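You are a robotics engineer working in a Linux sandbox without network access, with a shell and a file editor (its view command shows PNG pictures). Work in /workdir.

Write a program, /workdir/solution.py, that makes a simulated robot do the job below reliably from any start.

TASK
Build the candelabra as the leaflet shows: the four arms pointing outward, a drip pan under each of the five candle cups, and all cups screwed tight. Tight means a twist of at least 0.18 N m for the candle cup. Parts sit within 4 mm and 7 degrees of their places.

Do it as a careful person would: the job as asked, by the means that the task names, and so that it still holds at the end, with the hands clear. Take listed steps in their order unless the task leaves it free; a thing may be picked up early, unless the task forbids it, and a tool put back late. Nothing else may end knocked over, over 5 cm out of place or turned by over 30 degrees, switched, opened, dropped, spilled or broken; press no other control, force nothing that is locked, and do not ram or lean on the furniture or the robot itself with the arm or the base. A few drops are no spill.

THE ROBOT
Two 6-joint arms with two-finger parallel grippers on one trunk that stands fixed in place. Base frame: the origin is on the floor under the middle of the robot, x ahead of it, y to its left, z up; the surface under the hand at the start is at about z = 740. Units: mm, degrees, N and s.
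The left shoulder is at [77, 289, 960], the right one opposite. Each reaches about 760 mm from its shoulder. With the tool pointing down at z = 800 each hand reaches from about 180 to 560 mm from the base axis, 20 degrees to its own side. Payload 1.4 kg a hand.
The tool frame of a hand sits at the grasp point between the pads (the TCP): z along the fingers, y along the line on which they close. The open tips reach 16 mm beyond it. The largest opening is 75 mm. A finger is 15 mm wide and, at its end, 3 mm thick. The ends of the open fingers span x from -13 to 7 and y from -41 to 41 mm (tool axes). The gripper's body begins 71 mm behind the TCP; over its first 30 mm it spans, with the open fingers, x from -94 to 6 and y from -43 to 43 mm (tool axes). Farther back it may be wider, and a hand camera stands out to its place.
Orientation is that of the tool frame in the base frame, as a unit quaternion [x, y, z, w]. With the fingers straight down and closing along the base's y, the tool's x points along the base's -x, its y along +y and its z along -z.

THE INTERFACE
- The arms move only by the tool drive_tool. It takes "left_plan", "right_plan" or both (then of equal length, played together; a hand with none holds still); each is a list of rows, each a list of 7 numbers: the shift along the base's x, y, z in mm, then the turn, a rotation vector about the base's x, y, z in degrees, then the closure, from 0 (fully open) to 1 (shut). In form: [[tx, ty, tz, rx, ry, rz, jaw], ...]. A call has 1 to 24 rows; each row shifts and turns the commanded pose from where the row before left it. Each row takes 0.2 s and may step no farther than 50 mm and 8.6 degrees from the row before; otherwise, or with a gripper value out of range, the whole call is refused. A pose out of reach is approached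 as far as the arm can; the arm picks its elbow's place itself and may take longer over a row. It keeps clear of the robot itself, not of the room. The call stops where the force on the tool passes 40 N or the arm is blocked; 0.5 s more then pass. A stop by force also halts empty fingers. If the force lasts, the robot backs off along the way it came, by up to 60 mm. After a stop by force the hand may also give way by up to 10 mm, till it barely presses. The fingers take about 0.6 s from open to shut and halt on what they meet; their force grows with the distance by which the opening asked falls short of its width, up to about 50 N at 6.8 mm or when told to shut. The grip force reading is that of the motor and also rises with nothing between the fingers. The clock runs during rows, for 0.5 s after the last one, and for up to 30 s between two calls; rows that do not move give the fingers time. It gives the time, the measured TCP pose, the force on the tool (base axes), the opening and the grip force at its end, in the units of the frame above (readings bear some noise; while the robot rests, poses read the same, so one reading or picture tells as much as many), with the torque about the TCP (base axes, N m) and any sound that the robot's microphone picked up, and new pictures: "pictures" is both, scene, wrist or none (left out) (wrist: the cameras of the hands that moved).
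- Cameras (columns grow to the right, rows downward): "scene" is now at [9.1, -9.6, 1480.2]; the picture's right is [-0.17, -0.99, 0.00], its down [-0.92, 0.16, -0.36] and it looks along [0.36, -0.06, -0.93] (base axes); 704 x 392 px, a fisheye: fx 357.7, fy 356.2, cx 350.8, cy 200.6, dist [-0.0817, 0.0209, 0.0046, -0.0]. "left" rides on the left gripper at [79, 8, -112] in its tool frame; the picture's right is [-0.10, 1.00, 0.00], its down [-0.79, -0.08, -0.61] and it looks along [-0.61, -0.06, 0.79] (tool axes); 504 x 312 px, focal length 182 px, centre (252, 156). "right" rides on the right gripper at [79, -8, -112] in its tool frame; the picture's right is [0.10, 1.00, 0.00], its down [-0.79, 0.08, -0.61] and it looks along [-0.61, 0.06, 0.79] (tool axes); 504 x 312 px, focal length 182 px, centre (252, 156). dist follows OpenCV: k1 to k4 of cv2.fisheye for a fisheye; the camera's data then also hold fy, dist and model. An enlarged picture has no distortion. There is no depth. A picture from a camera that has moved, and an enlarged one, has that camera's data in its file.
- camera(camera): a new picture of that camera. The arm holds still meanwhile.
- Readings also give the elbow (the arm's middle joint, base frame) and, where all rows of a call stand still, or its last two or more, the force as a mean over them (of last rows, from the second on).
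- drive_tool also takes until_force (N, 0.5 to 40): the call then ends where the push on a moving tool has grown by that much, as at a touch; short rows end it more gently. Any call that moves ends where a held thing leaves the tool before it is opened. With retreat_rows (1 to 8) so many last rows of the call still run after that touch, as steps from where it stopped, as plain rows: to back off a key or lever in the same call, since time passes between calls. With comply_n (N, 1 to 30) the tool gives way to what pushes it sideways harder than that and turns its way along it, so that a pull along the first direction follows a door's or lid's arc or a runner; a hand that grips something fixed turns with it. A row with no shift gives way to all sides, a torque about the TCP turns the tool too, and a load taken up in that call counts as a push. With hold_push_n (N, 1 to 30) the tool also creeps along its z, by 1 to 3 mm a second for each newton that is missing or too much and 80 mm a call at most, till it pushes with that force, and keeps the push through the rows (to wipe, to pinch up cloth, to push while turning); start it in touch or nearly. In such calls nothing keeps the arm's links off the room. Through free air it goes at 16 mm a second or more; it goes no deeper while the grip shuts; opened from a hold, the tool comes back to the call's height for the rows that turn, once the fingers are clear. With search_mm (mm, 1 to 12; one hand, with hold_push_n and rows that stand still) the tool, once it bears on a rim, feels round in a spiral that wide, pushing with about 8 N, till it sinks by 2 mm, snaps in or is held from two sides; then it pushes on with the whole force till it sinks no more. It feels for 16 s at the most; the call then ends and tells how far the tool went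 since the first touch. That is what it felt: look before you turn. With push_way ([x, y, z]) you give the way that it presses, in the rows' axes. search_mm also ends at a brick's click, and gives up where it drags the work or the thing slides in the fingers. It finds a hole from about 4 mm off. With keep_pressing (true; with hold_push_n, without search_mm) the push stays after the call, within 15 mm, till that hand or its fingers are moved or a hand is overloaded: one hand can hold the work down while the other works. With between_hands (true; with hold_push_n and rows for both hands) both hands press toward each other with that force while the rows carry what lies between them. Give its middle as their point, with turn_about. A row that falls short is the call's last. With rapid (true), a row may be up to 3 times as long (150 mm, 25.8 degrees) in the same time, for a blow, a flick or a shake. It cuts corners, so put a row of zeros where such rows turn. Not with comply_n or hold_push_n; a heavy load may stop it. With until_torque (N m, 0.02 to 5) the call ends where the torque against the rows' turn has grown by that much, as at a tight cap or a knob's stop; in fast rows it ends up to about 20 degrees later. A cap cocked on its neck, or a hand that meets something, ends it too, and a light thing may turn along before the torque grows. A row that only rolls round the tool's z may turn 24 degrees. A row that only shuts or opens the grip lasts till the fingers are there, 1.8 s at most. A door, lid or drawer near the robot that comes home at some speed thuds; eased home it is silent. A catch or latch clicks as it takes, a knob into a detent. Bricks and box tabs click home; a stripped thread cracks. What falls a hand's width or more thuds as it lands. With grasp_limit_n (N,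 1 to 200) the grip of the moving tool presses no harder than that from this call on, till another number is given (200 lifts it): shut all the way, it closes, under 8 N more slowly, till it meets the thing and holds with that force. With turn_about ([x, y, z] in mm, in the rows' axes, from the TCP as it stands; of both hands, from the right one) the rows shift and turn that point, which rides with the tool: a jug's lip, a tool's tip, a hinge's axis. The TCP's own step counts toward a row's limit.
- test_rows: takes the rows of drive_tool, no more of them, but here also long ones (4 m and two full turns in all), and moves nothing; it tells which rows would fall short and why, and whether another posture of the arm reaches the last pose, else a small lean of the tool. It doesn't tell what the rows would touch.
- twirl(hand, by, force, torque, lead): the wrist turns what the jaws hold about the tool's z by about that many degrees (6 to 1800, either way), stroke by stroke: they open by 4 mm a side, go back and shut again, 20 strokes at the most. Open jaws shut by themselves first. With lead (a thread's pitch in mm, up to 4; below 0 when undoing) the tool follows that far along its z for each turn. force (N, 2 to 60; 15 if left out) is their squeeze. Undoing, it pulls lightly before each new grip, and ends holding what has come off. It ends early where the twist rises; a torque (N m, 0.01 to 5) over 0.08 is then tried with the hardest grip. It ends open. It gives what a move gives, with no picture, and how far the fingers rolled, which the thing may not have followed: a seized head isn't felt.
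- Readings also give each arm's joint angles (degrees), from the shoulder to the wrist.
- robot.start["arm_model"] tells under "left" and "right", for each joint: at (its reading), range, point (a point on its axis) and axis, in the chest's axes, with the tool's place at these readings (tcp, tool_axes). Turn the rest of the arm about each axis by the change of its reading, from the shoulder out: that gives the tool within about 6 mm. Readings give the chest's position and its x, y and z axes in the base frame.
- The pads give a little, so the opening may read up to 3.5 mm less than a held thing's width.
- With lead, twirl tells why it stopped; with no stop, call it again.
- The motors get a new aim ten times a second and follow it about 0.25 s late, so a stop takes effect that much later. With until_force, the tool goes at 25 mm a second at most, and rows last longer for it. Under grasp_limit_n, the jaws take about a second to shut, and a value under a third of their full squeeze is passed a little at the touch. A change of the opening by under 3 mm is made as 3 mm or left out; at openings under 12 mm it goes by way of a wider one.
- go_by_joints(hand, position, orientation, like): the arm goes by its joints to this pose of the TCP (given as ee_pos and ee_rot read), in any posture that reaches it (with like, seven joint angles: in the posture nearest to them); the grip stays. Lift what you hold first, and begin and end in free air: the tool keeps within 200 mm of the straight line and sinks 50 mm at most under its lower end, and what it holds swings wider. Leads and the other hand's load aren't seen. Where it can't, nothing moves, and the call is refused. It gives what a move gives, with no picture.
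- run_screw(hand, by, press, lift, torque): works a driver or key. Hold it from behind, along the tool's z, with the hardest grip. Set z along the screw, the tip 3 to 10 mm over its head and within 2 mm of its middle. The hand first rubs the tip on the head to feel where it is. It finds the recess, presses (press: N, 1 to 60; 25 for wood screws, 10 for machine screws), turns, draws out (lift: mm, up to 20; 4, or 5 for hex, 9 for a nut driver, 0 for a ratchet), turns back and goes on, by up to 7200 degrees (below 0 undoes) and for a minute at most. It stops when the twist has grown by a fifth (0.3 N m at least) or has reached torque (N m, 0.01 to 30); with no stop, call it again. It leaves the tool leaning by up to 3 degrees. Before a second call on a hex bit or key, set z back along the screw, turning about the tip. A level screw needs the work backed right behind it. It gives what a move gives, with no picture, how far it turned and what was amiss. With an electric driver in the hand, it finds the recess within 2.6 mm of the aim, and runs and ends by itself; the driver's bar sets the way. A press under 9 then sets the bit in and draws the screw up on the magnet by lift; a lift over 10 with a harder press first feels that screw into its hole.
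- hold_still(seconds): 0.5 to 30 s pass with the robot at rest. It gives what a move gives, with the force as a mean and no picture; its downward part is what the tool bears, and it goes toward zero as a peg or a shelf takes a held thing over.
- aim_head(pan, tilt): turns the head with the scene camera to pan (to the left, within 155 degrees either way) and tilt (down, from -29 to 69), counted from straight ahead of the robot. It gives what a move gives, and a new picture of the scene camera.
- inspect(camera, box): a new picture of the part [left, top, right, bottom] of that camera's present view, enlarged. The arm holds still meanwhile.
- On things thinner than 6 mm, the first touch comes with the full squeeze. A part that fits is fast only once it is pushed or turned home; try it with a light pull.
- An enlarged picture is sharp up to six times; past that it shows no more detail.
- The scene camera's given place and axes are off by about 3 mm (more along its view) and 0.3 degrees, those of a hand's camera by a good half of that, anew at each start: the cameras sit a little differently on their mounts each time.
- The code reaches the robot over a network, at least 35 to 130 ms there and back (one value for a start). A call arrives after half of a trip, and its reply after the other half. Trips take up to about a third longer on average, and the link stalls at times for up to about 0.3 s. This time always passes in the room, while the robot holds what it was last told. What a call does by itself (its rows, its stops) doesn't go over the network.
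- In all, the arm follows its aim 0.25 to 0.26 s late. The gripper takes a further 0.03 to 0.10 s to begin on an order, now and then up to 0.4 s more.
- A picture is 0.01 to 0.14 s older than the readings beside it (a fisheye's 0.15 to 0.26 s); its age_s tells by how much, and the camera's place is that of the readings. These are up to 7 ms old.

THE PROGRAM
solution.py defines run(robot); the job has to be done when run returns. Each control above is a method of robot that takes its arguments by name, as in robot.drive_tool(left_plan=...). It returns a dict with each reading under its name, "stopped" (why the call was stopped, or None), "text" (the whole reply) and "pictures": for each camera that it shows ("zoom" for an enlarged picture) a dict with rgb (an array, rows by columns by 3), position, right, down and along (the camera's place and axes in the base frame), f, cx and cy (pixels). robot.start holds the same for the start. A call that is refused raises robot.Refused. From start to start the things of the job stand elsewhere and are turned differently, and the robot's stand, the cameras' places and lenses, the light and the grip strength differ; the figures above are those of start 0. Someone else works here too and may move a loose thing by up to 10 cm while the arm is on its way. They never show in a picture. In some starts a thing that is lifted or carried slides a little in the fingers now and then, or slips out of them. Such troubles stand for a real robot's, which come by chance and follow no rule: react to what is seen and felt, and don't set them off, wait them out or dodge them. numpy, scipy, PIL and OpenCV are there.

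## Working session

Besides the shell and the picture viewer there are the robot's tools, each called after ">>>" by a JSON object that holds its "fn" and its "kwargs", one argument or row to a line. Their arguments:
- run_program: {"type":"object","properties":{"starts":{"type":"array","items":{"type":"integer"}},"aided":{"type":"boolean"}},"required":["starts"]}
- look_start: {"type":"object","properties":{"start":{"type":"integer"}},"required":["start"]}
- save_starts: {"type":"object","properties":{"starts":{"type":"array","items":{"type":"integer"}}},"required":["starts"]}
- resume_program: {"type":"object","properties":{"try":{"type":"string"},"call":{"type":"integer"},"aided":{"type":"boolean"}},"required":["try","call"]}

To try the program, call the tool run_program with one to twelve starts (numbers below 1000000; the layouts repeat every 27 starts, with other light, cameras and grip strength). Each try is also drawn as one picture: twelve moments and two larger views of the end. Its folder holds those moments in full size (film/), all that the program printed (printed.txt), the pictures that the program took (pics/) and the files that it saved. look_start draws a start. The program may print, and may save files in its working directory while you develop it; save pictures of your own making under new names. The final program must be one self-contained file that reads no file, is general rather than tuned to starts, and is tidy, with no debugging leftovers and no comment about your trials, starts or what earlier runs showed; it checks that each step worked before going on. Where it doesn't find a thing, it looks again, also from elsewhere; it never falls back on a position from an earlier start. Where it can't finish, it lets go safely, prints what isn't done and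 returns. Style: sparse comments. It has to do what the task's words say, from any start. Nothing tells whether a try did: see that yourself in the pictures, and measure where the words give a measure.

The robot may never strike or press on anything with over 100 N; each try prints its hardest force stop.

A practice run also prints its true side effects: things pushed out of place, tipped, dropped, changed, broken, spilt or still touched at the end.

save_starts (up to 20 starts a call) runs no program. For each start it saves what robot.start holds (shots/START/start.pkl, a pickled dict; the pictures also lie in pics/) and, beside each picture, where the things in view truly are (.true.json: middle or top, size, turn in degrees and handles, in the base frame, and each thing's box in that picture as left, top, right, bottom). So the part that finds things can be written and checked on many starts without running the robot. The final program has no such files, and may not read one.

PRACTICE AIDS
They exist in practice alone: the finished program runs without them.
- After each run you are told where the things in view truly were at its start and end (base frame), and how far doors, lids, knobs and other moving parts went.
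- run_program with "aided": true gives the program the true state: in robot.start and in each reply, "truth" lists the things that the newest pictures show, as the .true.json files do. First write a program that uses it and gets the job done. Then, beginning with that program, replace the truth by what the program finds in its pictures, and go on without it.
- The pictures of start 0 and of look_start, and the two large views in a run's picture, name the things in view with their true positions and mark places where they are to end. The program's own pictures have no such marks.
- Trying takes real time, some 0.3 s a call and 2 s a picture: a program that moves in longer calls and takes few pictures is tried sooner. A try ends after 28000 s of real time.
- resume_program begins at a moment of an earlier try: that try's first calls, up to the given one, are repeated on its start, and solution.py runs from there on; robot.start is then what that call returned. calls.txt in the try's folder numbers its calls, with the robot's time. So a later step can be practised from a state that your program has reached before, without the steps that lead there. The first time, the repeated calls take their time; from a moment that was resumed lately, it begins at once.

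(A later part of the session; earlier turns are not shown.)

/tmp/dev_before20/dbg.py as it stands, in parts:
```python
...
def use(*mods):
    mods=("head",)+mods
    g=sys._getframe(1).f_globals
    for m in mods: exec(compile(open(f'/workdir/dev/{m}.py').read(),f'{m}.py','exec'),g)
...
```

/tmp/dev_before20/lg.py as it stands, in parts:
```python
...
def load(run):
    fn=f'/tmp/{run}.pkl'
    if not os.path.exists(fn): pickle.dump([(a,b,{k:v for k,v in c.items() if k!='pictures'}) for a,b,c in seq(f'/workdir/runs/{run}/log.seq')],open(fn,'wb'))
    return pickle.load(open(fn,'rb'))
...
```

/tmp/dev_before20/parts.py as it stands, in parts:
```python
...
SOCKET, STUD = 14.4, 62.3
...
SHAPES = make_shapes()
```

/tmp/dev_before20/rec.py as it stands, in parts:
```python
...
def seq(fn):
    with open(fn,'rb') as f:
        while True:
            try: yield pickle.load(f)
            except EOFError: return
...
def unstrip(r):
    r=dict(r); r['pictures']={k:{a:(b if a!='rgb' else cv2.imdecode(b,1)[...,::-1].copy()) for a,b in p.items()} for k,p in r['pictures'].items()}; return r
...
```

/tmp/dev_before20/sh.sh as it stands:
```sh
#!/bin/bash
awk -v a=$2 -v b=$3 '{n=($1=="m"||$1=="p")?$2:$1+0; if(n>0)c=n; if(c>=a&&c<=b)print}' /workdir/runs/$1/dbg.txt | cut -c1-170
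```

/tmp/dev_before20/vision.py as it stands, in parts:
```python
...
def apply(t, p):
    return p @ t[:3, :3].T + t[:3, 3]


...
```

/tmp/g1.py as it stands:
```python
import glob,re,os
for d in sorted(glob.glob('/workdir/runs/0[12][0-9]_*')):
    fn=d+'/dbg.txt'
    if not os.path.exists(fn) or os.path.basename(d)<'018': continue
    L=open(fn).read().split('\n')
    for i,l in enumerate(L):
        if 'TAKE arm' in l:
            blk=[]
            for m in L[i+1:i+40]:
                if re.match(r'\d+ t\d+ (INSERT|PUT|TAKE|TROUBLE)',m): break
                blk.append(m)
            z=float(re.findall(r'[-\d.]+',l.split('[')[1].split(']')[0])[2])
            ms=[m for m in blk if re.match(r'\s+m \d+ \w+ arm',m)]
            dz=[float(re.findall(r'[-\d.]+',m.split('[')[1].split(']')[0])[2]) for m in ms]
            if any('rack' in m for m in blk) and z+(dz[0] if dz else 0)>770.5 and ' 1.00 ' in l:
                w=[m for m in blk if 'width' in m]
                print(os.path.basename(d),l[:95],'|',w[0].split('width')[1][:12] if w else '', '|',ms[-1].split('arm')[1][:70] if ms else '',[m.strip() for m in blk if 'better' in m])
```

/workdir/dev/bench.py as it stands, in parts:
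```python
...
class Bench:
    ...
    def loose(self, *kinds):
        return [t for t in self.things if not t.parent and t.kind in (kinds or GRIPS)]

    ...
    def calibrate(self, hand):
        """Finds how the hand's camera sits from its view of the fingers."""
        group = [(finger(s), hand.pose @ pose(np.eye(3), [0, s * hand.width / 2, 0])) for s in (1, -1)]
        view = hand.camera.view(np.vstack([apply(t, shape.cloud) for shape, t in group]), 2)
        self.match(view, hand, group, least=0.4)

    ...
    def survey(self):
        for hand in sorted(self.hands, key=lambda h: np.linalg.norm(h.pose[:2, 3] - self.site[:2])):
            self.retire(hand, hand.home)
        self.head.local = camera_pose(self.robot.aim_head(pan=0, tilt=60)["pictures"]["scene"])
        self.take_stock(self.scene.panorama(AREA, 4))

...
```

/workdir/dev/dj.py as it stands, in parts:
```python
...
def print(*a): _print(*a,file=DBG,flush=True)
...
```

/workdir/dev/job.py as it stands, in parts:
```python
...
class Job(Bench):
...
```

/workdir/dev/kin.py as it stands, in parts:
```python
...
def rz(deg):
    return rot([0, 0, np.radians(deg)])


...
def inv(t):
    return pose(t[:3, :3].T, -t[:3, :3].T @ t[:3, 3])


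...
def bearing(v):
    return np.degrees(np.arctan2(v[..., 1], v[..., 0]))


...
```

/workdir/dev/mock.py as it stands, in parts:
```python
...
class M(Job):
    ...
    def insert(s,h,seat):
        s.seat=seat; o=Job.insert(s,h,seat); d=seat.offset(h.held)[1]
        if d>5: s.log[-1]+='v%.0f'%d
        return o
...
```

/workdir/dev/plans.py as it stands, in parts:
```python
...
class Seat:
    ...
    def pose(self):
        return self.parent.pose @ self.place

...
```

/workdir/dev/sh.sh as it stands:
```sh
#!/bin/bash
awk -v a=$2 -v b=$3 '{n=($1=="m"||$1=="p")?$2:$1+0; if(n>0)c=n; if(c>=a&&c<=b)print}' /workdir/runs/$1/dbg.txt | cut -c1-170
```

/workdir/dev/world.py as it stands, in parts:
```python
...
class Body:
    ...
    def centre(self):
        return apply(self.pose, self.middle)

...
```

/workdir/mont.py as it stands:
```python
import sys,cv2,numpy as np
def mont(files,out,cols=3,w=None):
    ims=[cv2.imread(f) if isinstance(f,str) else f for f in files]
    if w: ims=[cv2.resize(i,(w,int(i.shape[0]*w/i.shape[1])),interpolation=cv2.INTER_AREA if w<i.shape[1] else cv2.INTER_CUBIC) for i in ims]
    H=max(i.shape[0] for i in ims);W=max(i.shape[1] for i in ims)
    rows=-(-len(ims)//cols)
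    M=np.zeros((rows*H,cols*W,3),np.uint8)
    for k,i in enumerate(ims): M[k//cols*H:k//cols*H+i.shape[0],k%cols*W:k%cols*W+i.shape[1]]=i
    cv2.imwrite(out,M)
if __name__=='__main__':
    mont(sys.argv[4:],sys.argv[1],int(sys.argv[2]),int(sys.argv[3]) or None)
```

View /tmp/a.png

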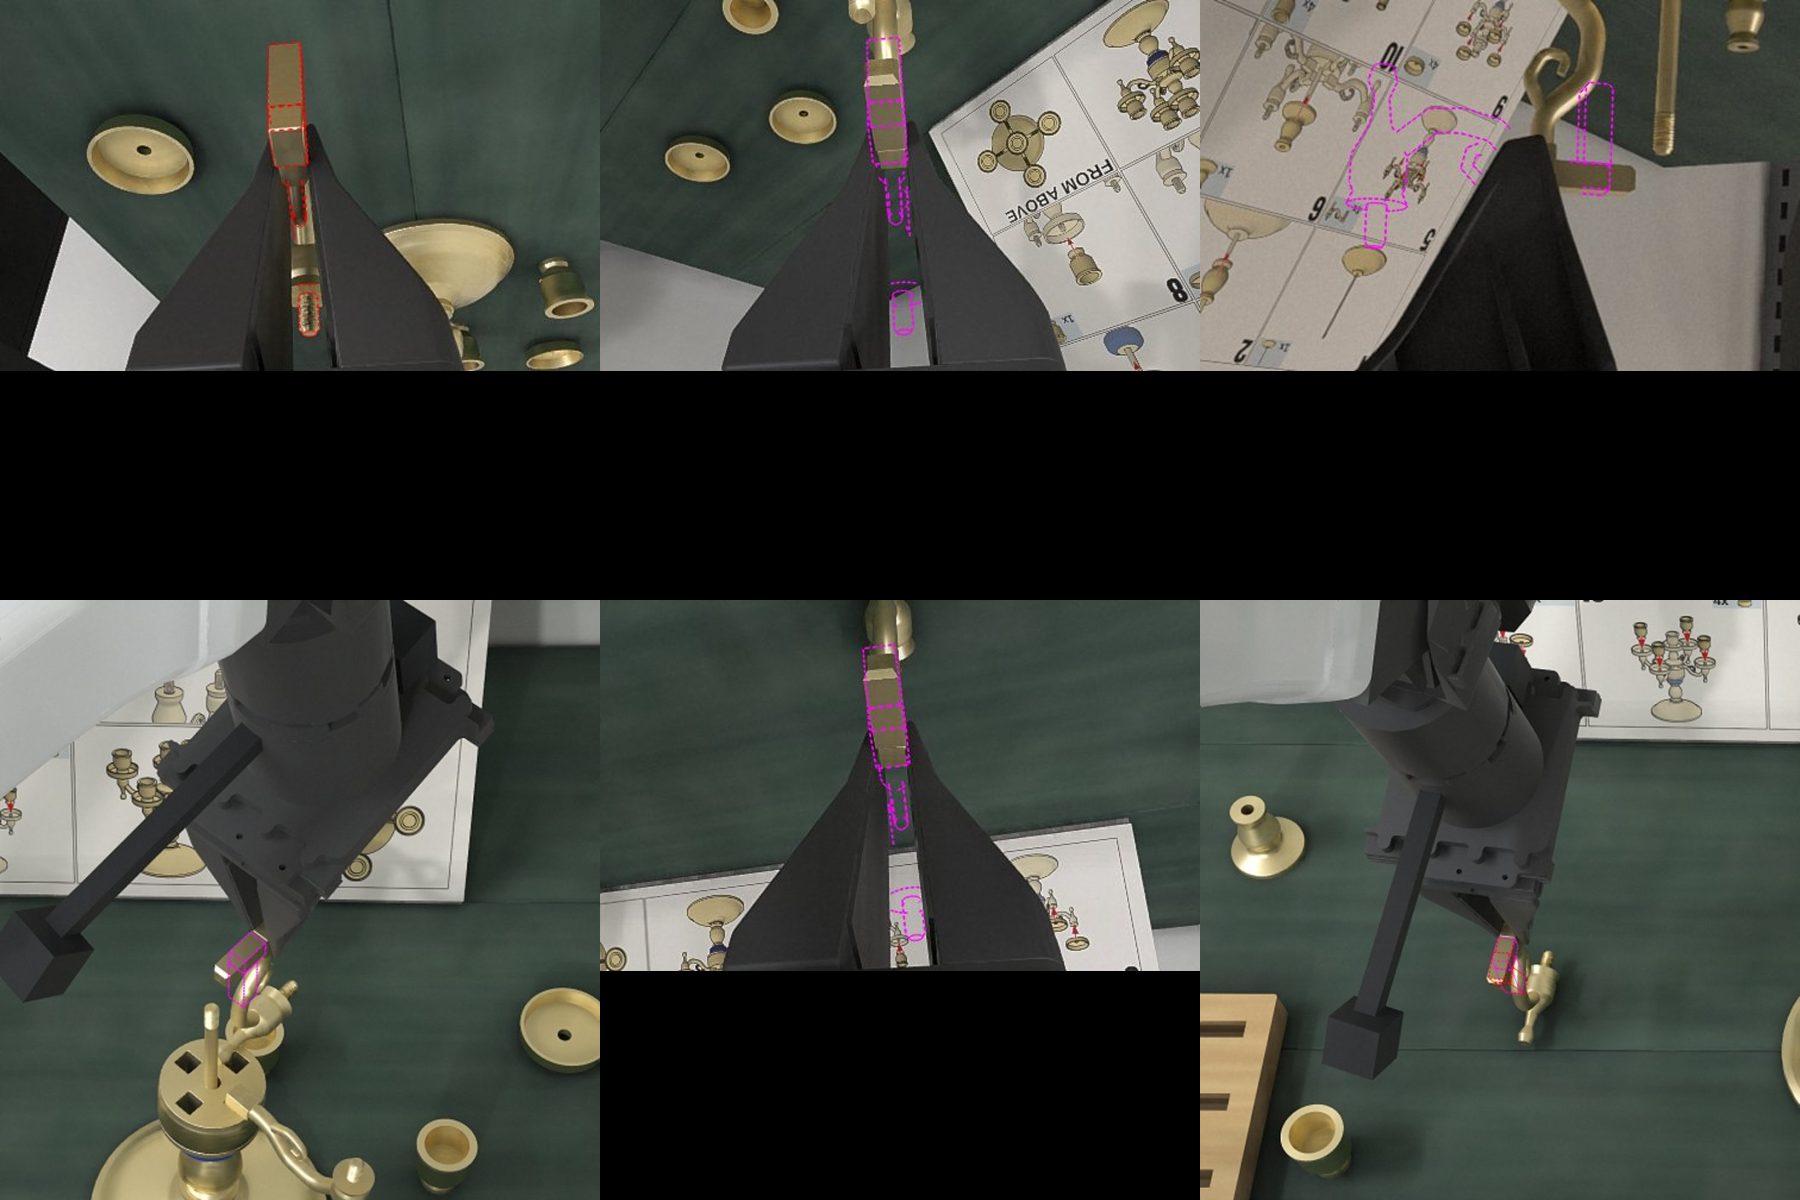

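```bash
cd /workdir/dev; grep -nE '^[0-9]+ t[0-9]+ (TAKE|INSERT|TROUBLE|PUT|site|stock|SHOVE|CONFIRM)' /workdir/runs/027_start83/dbg.txt | cut -c1-250 | head -70
```

```text
27:13 t9 stock [('bead', 435, 478, 749, 1.0), ('rack', 351, 358, 749, 1.0), ('cup', 259, -76, 757, 1.0), ('cup', 314, -77, 757, 1.0), ('cup', 348, 271, 757, 1.0), ('hub', 596, 470, 753, 1.0), ('cup', 429, -117, 757, 1.0), ('cup', 494, -26, 757, 1.0),
46:29 t23 site [360.  15. 740.] [array([-1.2, -0.2,  0.3,  0.6,  0.2,  3.6]), array([-2.4, -0.3,  0. ,  1.2, -1.2,  4.4])]
47:29 t23 TAKE cup [315. -76. 756.] 1.00 right lean 10 head 30 cost 3.3 open 45
59:37 t35 PUT cup
74:50 t46 TAKE cup [262. -73. 757.] 1.00 left lean 10 head -60 cost 4.0 open 45
87:60 t63 PUT cup
101:72 t74 TAKE arm [308. 101. 766.] 1.00 right lean 20 head -15 cost 7.0 open 23
114:83 t96 PUT arm
129:96 t112 TAKE pan [266.  13. 746.] 1.00 right lean 15 head 60 cost 5.0 open 64
140:104 t123 PUT pan
156:118 t138 TAKE pan [388.   1. 747.] 1.00 right lean 15 head 40 cost 5.4 open 64
167:126 t149 PUT pan
181:138 t162 TAKE foot [478. 168. 830.] 1.00 left lean 40 head -10 cost 1.6 open 22
197:152 t190 TAKE stem [275. 504. 763.] 1.00 left lean 45 head -10 cost 7.6 open 46
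209:162 t211 INSERT stem [363.  26. 774.]
217:168 t221 TROUBLE the foot was not in its place ['advance', 'mount', 'insert', 'insert', 'watch']
219:169 t222 PUT stem
261:195 t247 stock [('bead', 436, 480, 749, 1.0), ('rack', 352, 359, 749, 1.0), ('cup', 269, -100, 757, 1.0), ('cup', 331, -139, 757, 1.0), ('cup', 349, 273, 757, 1.0), ('hub', 597, 471, 753, 1.0), ('cup', 430, -115, 756, 1.0), ('cup', 495, -24, 756,
262:195 t247 TAKE stem [454. 179. 762.] 1.00 right lean 45 head 39 cost 6.0 open 46
276:205 t268 INSERT stem [409.  -2. 774.]
320:233 t297 TAKE bead [436. 480. 749.] 1.00 left lean 35 head 30 cost 1.7 open 51
333:242 t313 INSERT bead [409.  -2. 819.]
372:270 t338 TAKE hub [597. 472. 753.] 1.00 left lean 25 head 21 cost 1.9 open 62
383:278 t351 INSERT hub [410.  -2. 837.]
425:309 t379 TAKE arm [ 353. -260.  766.] 1.00 right lean 30 head 5 cost 3.0 open 23
438:318 t399 INSERT arm [400. -12. 839.]
487:348 t426 TAKE arm [373. 195. 766.] 1.00 left lean 15 head -99 cost 4.6 open 23
500:357 t444 INSERT arm [421. -12. 839.]
514:365 t459 TROUBLE the arm slipped ['advance', 'mount', 'insert', 'insert', 'check_hold']
516:367 t468 PUT arm
538:380 t487 TROUBLE in recover the arm did not stay where it was put ['recover', 'empty', 'put_down', 'put_down', 'stand']
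561:391 t496 stock [('rack', 352, 359, 749, 1.0), ('cup', 269, -100, 757, 1.0), ('cup', 331, -139, 757, 1.0), ('cup', 349, 273, 757, 1.0), ('cup', 430, -115, 756, 1.0), ('cup', 495, -24, 756, 1.0), ('foot', 409, -2, 830, 1.0), ('arm', 278, 450, 766, 
562:391 t496 TAKE arm [278. 450. 766.] 1.00 left lean 25 head -7 cost 5.6 open 23
576:400 t516 INSERT arm [399.   8. 839.]
631:430 t541 TAKE arm [330. 600. 766.] 1.00 left lean 25 head 58 cost 11.3 open 32
642:439 t556 INSERT arm [420.   9. 839.]
698:470 t584 TAKE arm [434. 233. 746.] 0.03 left lean 6 head 1 cost 45.2 open 32
711:479 t621 PUT arm
726:492 t634 TAKE arm [450. 199. 747.] 0.03 left lean 35 head 71 cost 31.3 open 32
739:500 t653 PUT arm
756:516 t673 TAKE arm [453. 202. 766.] 1.00 left lean 15 head -60 cost 7.0 open 23
768:525 t686 INSERT arm [420. -13. 839.]
831:557 t722 TAKE neck [532. 338. 758.] 1.00 left lean 20 head 0 cost 5.1 open 38
843:566 t736 INSERT neck [409.  -3. 870.]
883:594 t758 TAKE pan [ 372. -361.  746.] 1.00 right lean 15 head -20 cost 0.2 open 64
896:603 t775 INSERT pan [410.  -3. 906.]
944:633 t800 TAKE cup [349. 273. 757.] 1.00 left lean 20 head -0 cost 4.6 open 45
958:643 t824 INSERT cup [410.  -2. 911.]
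1073:715 t930 TAKE pan [ 476. -276.  746.] 1.00 right lean 15 head 0 cost 0.2 open 64
1087:725 t947 INSERT pan [353.  50. 878.]
1127:754 t971 TAKE pan [288. 160. 746.] 1.00 left lean 15 head -40 cost 0.4 open 64
1141:765 t992 INSERT pan [355. -58. 878.]
1181:794 t1017 TAKE pan [ 512. -185.  746.] 1.00 right lean 15 head 10 cost 0.5 open 64
1194:804 t1037 INSERT pan [465. -55. 880.]
1235:833 t1058 TAKE pan [228. 250. 746.] 1.00 right lean 35 head -269 cost 4.8 open 64
1246:842 t1074 INSERT pan [463.  53. 877.]
1297:876 t1104 TAKE cup [ 268. -100.  757.] 1.00 left lean 10 head -59 cost 3.4 open 45
1310:886 t1139 INSERT cup [355.  52. 883.]
1448:959 t1246 TAKE cup [ 331. -140.  757.] 1.00 right lean 10 head -0 cost 4.1 open 45
1461:968 t1272 INSERT cup [356. -56. 884.]
1652:1058 t1400 TAKE cup [ 430. -116.  756.] 1.00 right lean 35 head 60 cost 8.2 open 45
1664:1066 t1417 INSERT cup [464. -56. 884.]
1807:1138 t1528 SHOVE cup [495. -24. 756.] 1.00
1808:1138 t1528 TROUBLE the cup could not be taken ['advance', 'choose', 'make_room']
1817:1149 t1550 stock [('rack', 352, 359, 749, 1.0), ('cup', 495, -24, 756, 1.0), ('foot', 409, -2, 831, 1.0)]
1818:1149 t1550 SHOVE cup [495. -24. 756.] 1.00
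1819:1149 t1550 TROUBLE the cup could not be taken ['advance', 'choose', 'make_room']
1824:1158 t1566 stock [('rack', 352, 359, 749, 1.0), ('cup', 495, -24, 756, 1.0), ('foot', 408, -2, 831, 1.0)]
1825:1158 t1566 SHOVE cup [495. -24. 756.] 1.00
1826:1158 t1566 TROUBLE the cup could not be taken ['advance', 'choose', 'make_room']
```

```bash
cd /workdir/dev; python3 /tmp/g1.py | cut -c1-260; grep -l 'the foot was not in its place' /workdir/runs/0[12]*/dbg.txt | tr '\n' ' '
```

```text
021_start12 367 t433 TAKE arm [330. 435. 772.] 1.00 left lean 15 head 32 cost 11.7 open 32 |  15.6 16 [-0 |  q0.73 n46 [-0.02 -0.01  0.02] [-0.01  0.    0.01]  ['better arm [10.04  8.42]']
022_start15 307 t371 TAKE arm [513. 210. 772.] 1.00 left lean 20 head 60 cost 11.5 open 32 |  15.6 16 [ 0 |  q0.80 n106 [ 0.23 -0.47  0.25] [ 0.11 -1.23  0.65]  []
022_start18 295 t326 TAKE arm [388. 284. 775.] 1.00 left lean 35 head 32 cost 8.7 open 23 |  6.1 7.2 [ 0 |  q0.82 n66 [ 0.01 -0.14  0.55] [0.03 0.13 0.29]  []
022_start36 262 t308 TAKE arm [439. 343. 773.] 1.00 left lean 10 head -36 cost 9.2 open 23 |  6.1 7.2 [ 0 |  q0.80 n66 [-0.61  0.53 -0.94] [-0.08  0.01  0.1 ]  []
022_start38 29 t25 TAKE arm [494. -47. 766.] 1.00 right lean 20 head 30 cost 7.3 open 23 |  6.4 7.2 [-0 |  q0.82 n66 [-1.58 -0.21 -0.1 ] [-0.02 -0.36  0.3 ]  []
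023_start27 256 t282 TAKE arm [296. 220. 766.] 1.00 right lean 30 head 90 cost 3.0 open 23 |  6.5 7.2 [-0 |  q0.85 n63 [0.43 1.02 1.73] [-0.1   1.48  0.28]  []
023_start30 343 t407 TAKE arm [330. 263. 774.] 1.00 left lean 10 head 90 cost 11.0 open 23 |  6.2 7.2 [ 1 |  q0.75 n63 [-0.12  0.05 -0.21] [0.34 0.01 0.  ]  []
023_start35 282 t313 TAKE arm [336. 268. 766.] 1.00 right lean 40 head 65 cost 7.6 open 23 |  6.5 7.2 [-1 |  q0.85 n59 [-0.33 -0.89 -0.24] [0.18 0.25 0.19]  []
023_start39 393 t485 TAKE arm [333. 437. 767.] 1.00 left lean 20 head 32 cost 11.8 open 32 |  15.6 16 [-0 |  q0.66 n62 [-0.02 -0.01  0.03] [ 0.01 -0.02  0.01]  ['better arm [24.21 21.82]']
023_start42 302 t349 TAKE arm [516. 208. 772.] 1.00 left lean 20 head 59 cost 11.4 open 32 |  15.6 16 [ 0 |  q0.74 n98 [ 0.81 -0.01  0.81] [ 0.1  -1.27  1.08]  []
023_start45 51 t54 TAKE arm [418. 127. 766.] 1.00 left lean 20 head 21 cost 6.2 open 23 |  6.5 7.2 [-0 |  q0.79 n68 [ 0.03  0.25 -0.13] [-0.39  0.32 -0.05]  []
023_start45 346 t426 TAKE arm [389. 284. 774.] 1.00 left lean 30 head 32 cost 8.4 open 23 |  6.2 7.2 [-0 |  q0.82 n64 [ 0.37 -0.2   0.94] [ 0.28  0.06 -0.75]  []
026_start54 242 t264 TAKE arm [297. 217. 766.] 1.00 right lean 30 head 89 cost 5.5 open 23 |  6.5 7.2 [-1 |  q0.82 n63 [0.15 1.03 1.32] [0.1  0.33 0.02]  []
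026_start63 237 t262 TAKE arm [437. 345. 777.] 1.00 left lean 15 head -37 cost 7.0 open 23 |  6.0 7.2 [-0 |  q0.81 n69 [ 0.33 -0.26  0.59] [ 0.54  0.79 -0.48]  []
026_start65 29 t24 TAKE arm [495. -47. 766.] 1.00 right lean 20 head 30 cost 7.4 open 23 |  6.5 7.2 [-2 |  q0.79 n69 [-0.3   0.55  0.86] [ 0.14 -0.2   1.11]  []
027_start57 386 t440 TAKE arm [331. 267. 767.] 1.00 left lean 20 head 61 cost 11.7 open 32 |  15.5 16 [-0 |  q0.76 n101 [-0.19 -0.74  0.39] [-0.   -0.92  0.21]  []
027_start66 431 t495 TAKE arm [330. 434. 767.] 1.00 left lean 20 head -28 cost 12.6 open 32 |  15.5 16 [0. |  q0.70 n78 [-0.01  0.    0.01] [-0.  0. -0.]  ['better arm [19.13 16.85]']
027_start69 323 t378 TAKE arm [516. 209. 772.] 1.00 left lean 25 head 60 cost 11.6 open 32 |  15.8 16 [0. |  q0.75 n102 [ 0.57  0.05 -0.2 ] [-0.36 -1.35  0.32]  []
027_start72 339 t370 TAKE arm [389. 284. 774.] 1.00 left lean 20 head 1 cost 10.9 open 32 |  15.7 16 [1. |  q0.85 n71 [ 0.12 -0.39  1.05] [-0.67 -0.29 -0.6 ]  []
027_start90 261 t298 TAKE arm [438. 344. 773.] 1.00 left lean 10 head -36 cost 9.2 open 23 |  6.1 7.2 [ 1 |  q0.77 n63 [ 0.85 -0.39  1.31] [-1.52  0.86  0.44]  []
/workdir/runs/019_start10/dbg.txt /workdir/runs/027_start83/dbg.txt 
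```

```bash
cd /workdir/dev; ./sh.sh 027_start66 431 445 | cut -c1-200; grep -nE '^[0-9]+ t[0-9]+ (TAKE|INSERT|TROUBLE|PUT|site|stock|SHOVE|CONFIRM)' /workdir/runs/019_start10/dbg.txt | cut -c1-150 | head -14; cd /workdir/runs/027_start66; ls | grep -E 'v04(3|4)'; cat /workdir/dev/lg.py
```

```text
     m 431 right arm q0.78 n77 [ 0.21 -0.03 -0.01] [-0.65  0.13 -0.31] 
     m 431 right arm q0.80 n76 [-0.34 -0.05 -0.07] [-0.23 -0.22  0.02] 
     m 431 right arm q0.78 n88 [ 0.23 -0.94  0.09] [0.31 0.2  0.08] 
     m 431 right hub q0.89 n56 [-0.18  1.38 -0.43] [-0.26 -0.25  0.08] 
     m 431 right foot q0.86 n29 [-0.22  0.01 -0.23] [0.03 0.16 0.  ] 
431 t495   measure [0.51 0.4  1.73] [ 0.09 -0.51  0.39] sd [0.31 0.39 0.31] F [-0.1  0.4 -1.7] w 23.4
431 t495 TAKE arm [330. 434. 767.] 1.00 left lean 20 head -28 cost 12.6 open 32
     travel left [286. 442. 845.]
     p 433 l 40 [286.7 439.7 849.8] st [-0.6  0.7 -4. ] F [ 0.4 -0.6  1.1] T 0.02 w 32.4 el 131
     p 434 l 1 [284.6 441.6 842.7] st [ 0.8  0.7 -1.8] F [0.8 0.  0.1] T 0.03 w 32.4 el 132
     m 435 left arm q0.68 n57 [-3.09 -1.73  7.22] [ 1.08  0.39 -0.22] 
     m 435 left rack q0.93 n187 [-0.03  0.7  -0.87] [ 0.75 -0.14 -0.35] 
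     p 436 l 4 [291.6 432.9 808.5] st [ 0.9  1.2 -3.5] F [-0.6  0.8  0.8] T -0.01 w 32.4 el 137
     m 437 left arm q0.75 n74 [-0.38 -0.82  0.43] [-0.01  0.27 -0.28] 
     p 438 l 4 [295.4 431.4 787.8] st [ 0.4  1.8 -2.5] F [-1.3  0.8  1.6] T 0.02 w 32.4 el 138
     p 439 l 2 [295.7 431.4 787.9] st [ 0.1  1.8 -2.6] F [0.  0.5 0.2] T 0.08 w 15.5 el 138
439 t510   width 15.5 16 [0.  0.5 0.2]
     p 440 l 7 [281.9 437.1 848.6] st [ 3.   1.8 -1. ] F [ 0.5  0.4 -2.9] T 0.04 w 15.5 el 132
     m 441 left arm q0.41 n32 [ 1.01 -0.82  1.66] [ 1.18 -0.33 -1.66] BAD
     better arm [19.13 16.85]
     m 441 left arm q0.70 n78 [-0.01  0.    0.01] [-0.  0. -0.] 
441 t512 INSERT arm [357.  23. 839.]
     travel left [297. -28. 933.]
     p 443 l 44 [299.1 -33.4 933.9] st [ 0.5  6.7 -2. ] F [-1.4 -3.2  2. ] T -0.06 w 15.5 el 89 off [ -6.67 -15.02  56.09]
     p 444 l 1 [298.5 -32.1 933. ] st [-1.3 10.5 -2.5] F [-0.7 -4.   1.6] T -0.11 w 15.5 el 90 off [ -7.78 -14.12  54.21]
     p 445 l 1 [297.9 -31.  933.3] st [-2.5 13.1 -3.3] F [-0.2 -5.   1.7] T -0.2 w 15.5 el 90 off [ -8.79 -12.82  54.26]
25:13 t8 stock [('bead', 369, 343, 749, 1.0), ('hub', 739, 300, 753, 1.0), ('rack', 453, 213, 749, 1.0), ('cup', 359, -226, 757, 1.0), ('cup', 400, -6
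42:29 t22 site [375.   0. 740.] [array([-0.9, -0.5,  0. , -0.4, -0.8,  0.5]), array([-0.4,  0.5,  0.1,  0.3,  0.2,  2.3])]
43:29 t22 TAKE cup [401. -64. 756.] right lean 10 head 30 cost 4.5 open 45
55:38 t35 PUT cup
67:48 t47 TAKE cup [373.  32. 756.] left lean 10 head -30 cost 5.2 open 45
80:57 t62 PUT cup
93:68 t76 TAKE pan [453.  44. 747.] left lean 15 head -30 cost 4.9 open 64
105:76 t87 PUT pan
117:86 t101 TAKE foot [ 548. -129.  830.] right lean 40 head 19 cost 1.6 open 22
132:99 t124 TAKE stem [636. 165. 763.] left lean 40 head -10 cost 6.1 open 46
145:108 t143 INSERT stem [379. -10. 774.]
182:133 t164 TAKE bead [370. 339. 749.] left lean 35 head -20 cost 3.2 open 51
193:141 t178 INSERT bead [379. -11. 819.]
231:167 t201 TAKE hub [740. 295. 753.] left lean 50 head -4 cost 13.5 open 62
v0430.jpg
v0431.jpg
v0435.jpg
v0437.jpg
v0441.jpg
v0446.jpg
v0447.jpg
v0448.jpg
v0449.jpg
from pv import *
def load(run):
    fn=f'/tmp/{run}.pkl'
    if not os.path.exists(fn): pickle.dump([(a,b,{k:v for k,v in c.items() if k!='pictures'}) for a,b,c in seq(f'/workdir/runs/{run}/log.seq')],open(fn,'wb'))
    return pickle.load(open(fn,'rb'))
if __name__=='__main__':
    L=load(sys.argv[1])
    for i in range(int(sys.argv[2]),int(sys.argv[3])+1):
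        n,kw,r=L[i]
        if n=='drive_tool':
            s='left' if 'left_plan' in kw else 'right'; P=np.array(kw[s+'_plan'])
            print(i,s[0],len(P),P.sum(0)[:6].round(1),r[s+'_ee_pos'],np.array(r[s+'_joint angles'])[JOINTS],r[s+'_ft_force'],r[s+'_gripper_width'],r['stopped'] or '',{k:v for k,v in r.items() if not k.startswith(('left','right','chest','head','clock','text','truth','stopped'))} or '')
        else: print(i,n,kw)
```

```bash
cd /workdir/runs/027_start66; python3 /workdir/mont.py /tmp/a.png 3 600 v0435.jpg v0437.jpg v0441.jpg; cd /workdir/dev; python3 - <<'E'
from lg import *
for run,calls in (('027_start66',(2,435,437,441,446)),('023_start39',(2,)),('027_start57',(2,)),('027_start69',(2,)),('027_start72',(2,)),('027_start90',(2,))):
    try: L=load(run)
    except Exception as e: print(run,e); continue
    for c in calls:
        for i in range(c,c+12):
            T=L[i][2].get('truth')
            if T and any('scroll' in t['name'] for t in T):
                print(run,i,[(t['name'][:12],np.round(t.get('centre',t.get('middle')),0).tolist(),t.get('yaw'),t.get('tilt')) for t in T if ('scroll' in t['name'] or 'rack' in t['name']) and t['centre'][2]<900]); break
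E
grep -n 'not in its place' /workdir/runs/019_start10/dbg.txt; grep -m1 stock /workdir/runs/027_start66/dbg.txt; ls /workdir/shots | head -40
```

```text
027_start66 2 [('scrolled arm', [404.0, 600.0, 766.0], -62.0, 0), ('scrolled arm', [357.0, 207.0, 766.0], -96.0, 0), ('scrolled arm', [332.0, 436.0, 773.0], -178.0, 0), ('scrolled arm', [497.0, 535.0, 766.0], -13.0, 0)]
027_start66 435 [('scrolled arm', [342.0, 72.0, 865.0], 131.0, 1), ('scrolled arm', [410.0, 68.0, 864.0], 41.0, 1), ('scrolled arm', [332.0, 436.0, 773.0], -178.0, 0), ('scrolled arm', [405.0, 0.0, 865.0], -49.0, 1)]
027_start66 437 [('scrolled arm', [342.0, 72.0, 865.0], 131.0, 1), ('scrolled arm', [410.0, 68.0, 864.0], 41.0, 1), ('scrolled arm', [332.0, 436.0, 773.0], -178.0, 0), ('scrolled arm', [405.0, 0.0, 865.0], -49.0, 1)]
027_start66 441 [('scrolled arm', [342.0, 72.0, 865.0], 131.0, 1), ('scrolled arm', [410.0, 68.0, 864.0], 41.0, 1), ('scrolled arm', [314.0, 443.0, 826.0], -178.0, 18), ('scrolled arm', [405.0, 0.0, 865.0], -49.0, 1)]
027_start66 446 [('scrolled arm', [334.0, 64.0, 867.0], 145.0, 3), ('scrolled arm', [401.0, 76.0, 863.0], 55.0, 4), ('scrolled arm', [413.0, 9.0, 863.0], -35.0, 4)]
023_start39 2 [('scrolled arm', [404.0, 600.0, 766.0], -62.0, 0), ('scrolled arm', [357.0, 207.0, 766.0], -96.0, 0), ('scrolled arm', [332.0, 436.0, 773.0], -178.0, 0), ('scrolled arm', [497.0, 535.0, 766.0], -13.0, 0)]
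027_start57 2 [('scrolled arm', [524.0, 283.0, 766.0], -165.0, 0), ('scrolled arm', [331.0, 262.0, 772.0], 90.0, 0), ('scrolled arm', [298.0, 135.0, 766.0], 167.0, 0), ('scrolled arm', [438.0, 233.0, 766.0], -92.0, 0)]
027_start69 2 [('scrolled arm', [372.0, 315.0, 766.0], -142.0, 0), ('scrolled arm', [650.0, 50.0, 766.0], 63.0, 0), ('scrolled arm', [438.0, 409.0, 766.0], 123.0, 0), ('scrolled arm', [511.0, 212.0, 772.0], 90.0, 0)]
027_start72 2 [('scrolled arm', [423.0, 131.0, 766.0], 21.0, 0), ('scrolled arm', [395.0, 287.0, 773.0], -148.0, 1), ('scrolled arm', [322.0, 85.0, 766.0], 49.0, 0), ('scrolled arm', [569.0, 218.0, 766.0], -3.0, 0)]
027_start90 2 [('scrolled arm', [500.0, 432.0, 766.0], 138.0, 0), ('scrolled arm', [491.0, 521.0, 766.0], 132.0, 0), ('scrolled arm', [323.0, 234.0, 747.0], 169.0, 88), ('scrolled arm', [438.0, 347.0, 773.0], -36.0, 1)]
1508:1044 t1291 TROUBLE the foot was not in its place ['fill_one', 'insert', 'insert']
1761:1222 t1474 TROUBLE the foot was not in its place ['fill_one', 'insert', 'insert']
1802:1257 t1522 TROUBLE the foot was not in its place ['fill_one', 'insert', 'insert']
13 t7 stock [('bead', 521, 80, 749, 1.0), ('cup', 331, -50, 756, 1.0), ('cup', 313, 25, 756, 1.0), ('cup', 457, -1, 756, 1.0), ('rack', 384, 411, 748, 1.0), ('cup', 365, -180, 756, 1.0), ('hub', 302, 544, 753, 1.0), ('cup', 654, -145, 756, 1.0), ('stem', 288, 111, 762, 1.0), ('arm', 353, 203, 766, 1.0), ('arm', 330, 435, 767, 1.0), ('neck', 516, 411, 758, 1.0), ('foot', 475, 198, 830, 1.0), ('pan', 553, -235, 746, 1.0), ('pan', 481, -73, 746, 1.0), ('arm', 491, 530, 766, 1.0), ('pan', 346, 304, 746, 1.0), ('arm', 399, 596, 766, 1.0), ('pan', 391, 5, 746, 1.0), ('pan', 265, -77, 746, 1.0)]
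0
1
10
11
12
13
14
15
16
17
18
19
2
3
4
5
6
7
8
9
```

View /tmp/a.png

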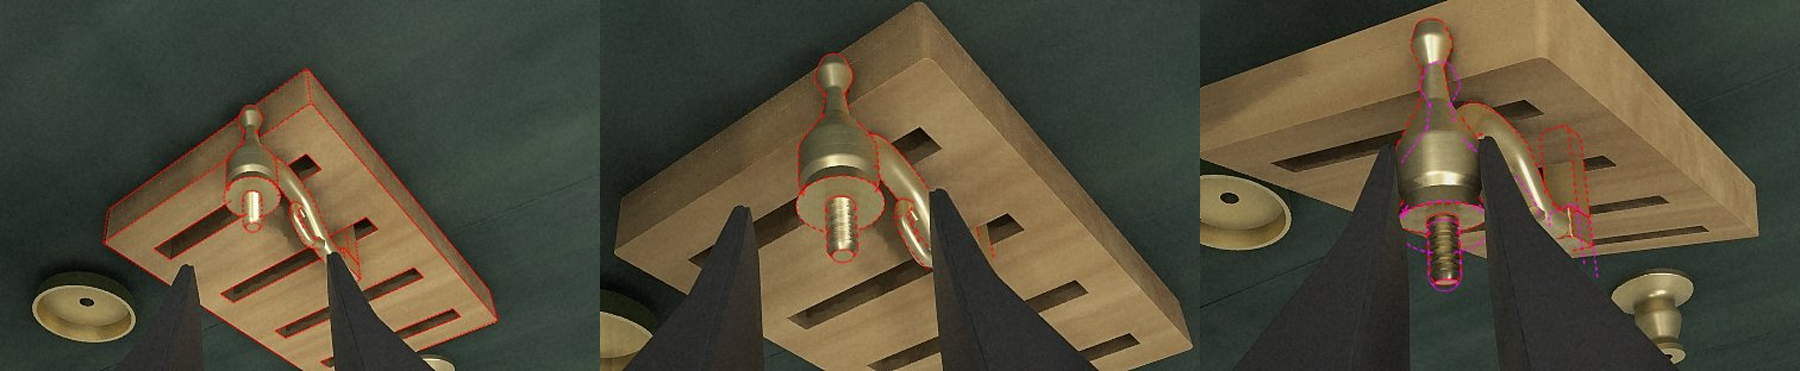

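```bash
cd /workdir/dev; cat rec.py; cat pv.py | head -40; ls /workdir/runs/027_start66 | grep -v '^v0' 
```

```text
import pickle, time, json, builtins
TM=[]; T0=time.time(); REPLAY=None
def seq(fn):
    with open(fn,'rb') as f:
        while True:
            try: yield pickle.load(f)
            except EOFError: return
def strip(r):
    r=dict(r); r['pictures']={k:{a:(b if a!='rgb' else cv2.imencode('.png',b[...,::-1])[1]) for a,b in p.items()} for k,p in (r.get('pictures') or {}).items()}; return r
def unstrip(r):
    r=dict(r); r['pictures']={k:{a:(b if a!='rgb' else cv2.imdecode(b,1)[...,::-1].copy()) for a,b in p.items()} for k,p in r['pictures'].items()}; return r
class Rec:
    def __init__(s,robot):
        s.r=robot; s.Refused=robot.Refused; s.n=0; s.clock=0; s.f=open('log.seq','wb'); s.left=0; s.start=robot.start
        if REPLAY: s.old=seq('/workdir/runs/%s/log.seq'%REPLAY[0]); s.left=REPLAY[1]; s.start=unstrip(next(s.old)[2])
        pickle.dump(('start',{},strip(s.start)),s.f)
    def __getattr__(s,name):
        def g(**kw):
            t0=time.time(); c0=s.clock
            if s.n<s.left:
                e=next(s.old); r=unstrip(e[2]); assert e[0]==name,(s.n,name,e[0])
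            else: r=getattr(s.r,name)(**kw); TM.append((name,time.time()-t0,r.get('clock',c0)-c0))
            s.n+=1; s.clock=r.get('clock',s.clock); s.last=r; pickle.dump((name,kw,strip(r)),s.f); s.f.flush()
            if r.get('stopped'): print('   STOP',s.n,name,r['stopped'][:150])
            if 'heard' in r: print('   HEARD',s.n,r['heard'])
            return r
        return g
def dump():
    print('real %.0f cpu %.0f'%(time.time()-T0,time.process_time()),{n:(sum(a==n for a,_,_ in TM),round(sum(b for a,b,_ in TM if a==n)),round(sum(c for a,_,c in TM if a==n))) for n in {a for a,_,_ in TM}})
np.set_printoptions(suppress=True,precision=2,linewidth=170)
def draw(view,group,others=(),im=None,k=1.0,col=(0,0,255)):
    if im is None: im=cv2.resize(view.rgb[...,::-1],None,fx=k,fy=k,interpolation=cv2.INTER_CUBIC)
    p,d,l=view.edges(group,others)
    for a,b in zip(view.project(p-d*l[:,None]*.25),view.project(p+d*l[:,None]*.25)):
        cv2.line(im,tuple(int(v) for v in ((a+.5)*k-.5)*16),tuple(int(v) for v in ((b+.5)*k-.5)*16),col,1,cv2.LINE_AA,4)
    return im
from dbg import *
use('kin','shapes','vision','parts','world')
np.set_printoptions(suppress=True,precision=2,linewidth=170)
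STARTS=list(range(20))
def seq(fn):
    with open(fn,'rb') as f:
        while True:
            try: yield pickle.load(f)
            except EOFError: return
def unstrip(r):
    r=dict(r); r['pictures']={k:{a:(b if a!='rgb' else cv2.imdecode(b,1)[...,::-1].copy()) for a,b in p.items()} for k,p in r['pictures'].items()}; return r
class Fake:
    def __init__(s,n):
        s.L=list(seq(f'/workdir/runs/%s_start{n}/log.seq'%('018' if n in (10,11,13,14,15,16,17,19) else '015'))); s.start=unstrip(s.L[0][2]); s.i=3
        s.truth=[e[2]['truth'] for e in s.L if e[0]=='aim_head'][0]
    def inspect(s,**kw): s.i+=1; return unstrip(s.L[s.i][2])
def pano(n):
    r=Fake(n); bel=Belief(); head=Body(bel,None,camera_pose(r.L[3][2]['pictures']['scene']),spread(0,0)); sc=Camera(r,bel,'scene',head,np.eye(4),spread([1.8,1.8,3],.2))
    v=sc.panorama(np.array([(x,y,740) for x in (180,470,800) for y in (-760,0,760)],float),4); v.robot=r; return v
calls.txt
dbg.txt
film
film.png
log.seq
pics
printed.txt
solution.py
```

```bash
cd /workdir/dev; cat dbg.py; cat > /tmp/rk.py <<'E'
import sys; sys.path.insert(0,'/workdir/dev')
from lg import *
use('hand','finder','plans','bench','job')
class Rp:
    Refused=KeyError
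    def __init__(s,run):
        s.it=seq(f'/workdir/runs/{run}/log.seq'); s.start=unstrip(next(s.it)[2]); s.truth=None
    def __getattr__(s,n):
        def g(**k):
            e=next(s.it); assert e[0]==n,(e[0],n)
            if e[0]=='aim_head': s.truth=e[2].get('truth')
            return unstrip(e[2])
        return g
def first(run):
    r=Rp(run); j=Job(r)
    for h in j.hands: j.calibrate(h)
    j.survey(); return j,r
if __name__=='__main__':
  for run in sys.argv[1:]:
    j,r=first(run); rack=j.loose('rack')[0]
    for t in r.truth:
        if 'scroll' in t['name'] and t['centre'][2]>768:
            P=pose(rz(t['yaw']),t['centre'])@pose(np.eye(3),-SHAPES['arm'].middle)
            L=inv(rack.pose)@P
            print(run,'rack',rack.centre.round(),bearing(rack.pose[:3,0]).round(),'peg',L[:3,3].round(1),'finial',apply(L,np.array([STUD,0,0])).round(1),'yaw',bearing(L[:3,0]).round(),t['tilt'],t['centre'])
E
python3 /tmp/rk.py 027_start66 027_start57 027_start69 027_start72 027_start90
```

```text
import sys,os,json,time,pickle
from ld import *
def use(*mods):
    mods=("head",)+mods
    g=sys._getframe(1).f_globals
    for m in mods: exec(compile(open(f'/workdir/dev/{m}.py').read(),f'{m}.py','exec'),g)
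def draw(view,group,others=(),im=None,k=1.0,col=(0,0,255)):
    if im is None: im=cv2.resize(view.rgb[...,::-1],None,fx=k,fy=k,interpolation=cv2.INTER_CUBIC)
    p,d,l=view.edges(group,others)
    for a,b in zip(view.project(p-d*l[:,None]*.25),view.project(p+d*l[:,None]*.25)):
        cv2.line(im,tuple(int(v) for v in ((a+.5)*k-.5)*16),tuple(int(v) for v in ((b+.5)*k-.5)*16),col,1,cv2.LINE_AA,4)
    return im
027_start66 rack [384. 411. 748.] 96.0 peg [27.8 15.5  7.5] finial [32.  77.6  7. ] yaw 86.0 0 [332.0, 436.0, 773.0]
027_start57 rack [350. 263. 748.] 90.0 peg [-34.6  19.3   6.4] finial [27.7 18.9  6.4] yaw -0.0 0 [331.0, 262.0, 772.0]
027_start69 rack [456. 205. 749.] 90.0 peg [-26.4 -55.5   6.1] finial [ 35.9 -55.3   6.1] yaw 0.0 0 [511.0, 212.0, 772.0]
027_start72 rack [386. 239. 749.] 91.0 peg [ 65.4 -38.8   7.5] finial [33.3 14.6  7.2] yaw 121.0 1 [395.0, 287.0, 773.0]
027_start90 rack [396. 309. 749.] 90.0 peg [ 57.2 -15.7   7.7] finial [ 20.4 -65.9   8. ] yaw -126.0 1 [438.0, 347.0, 773.0]
```

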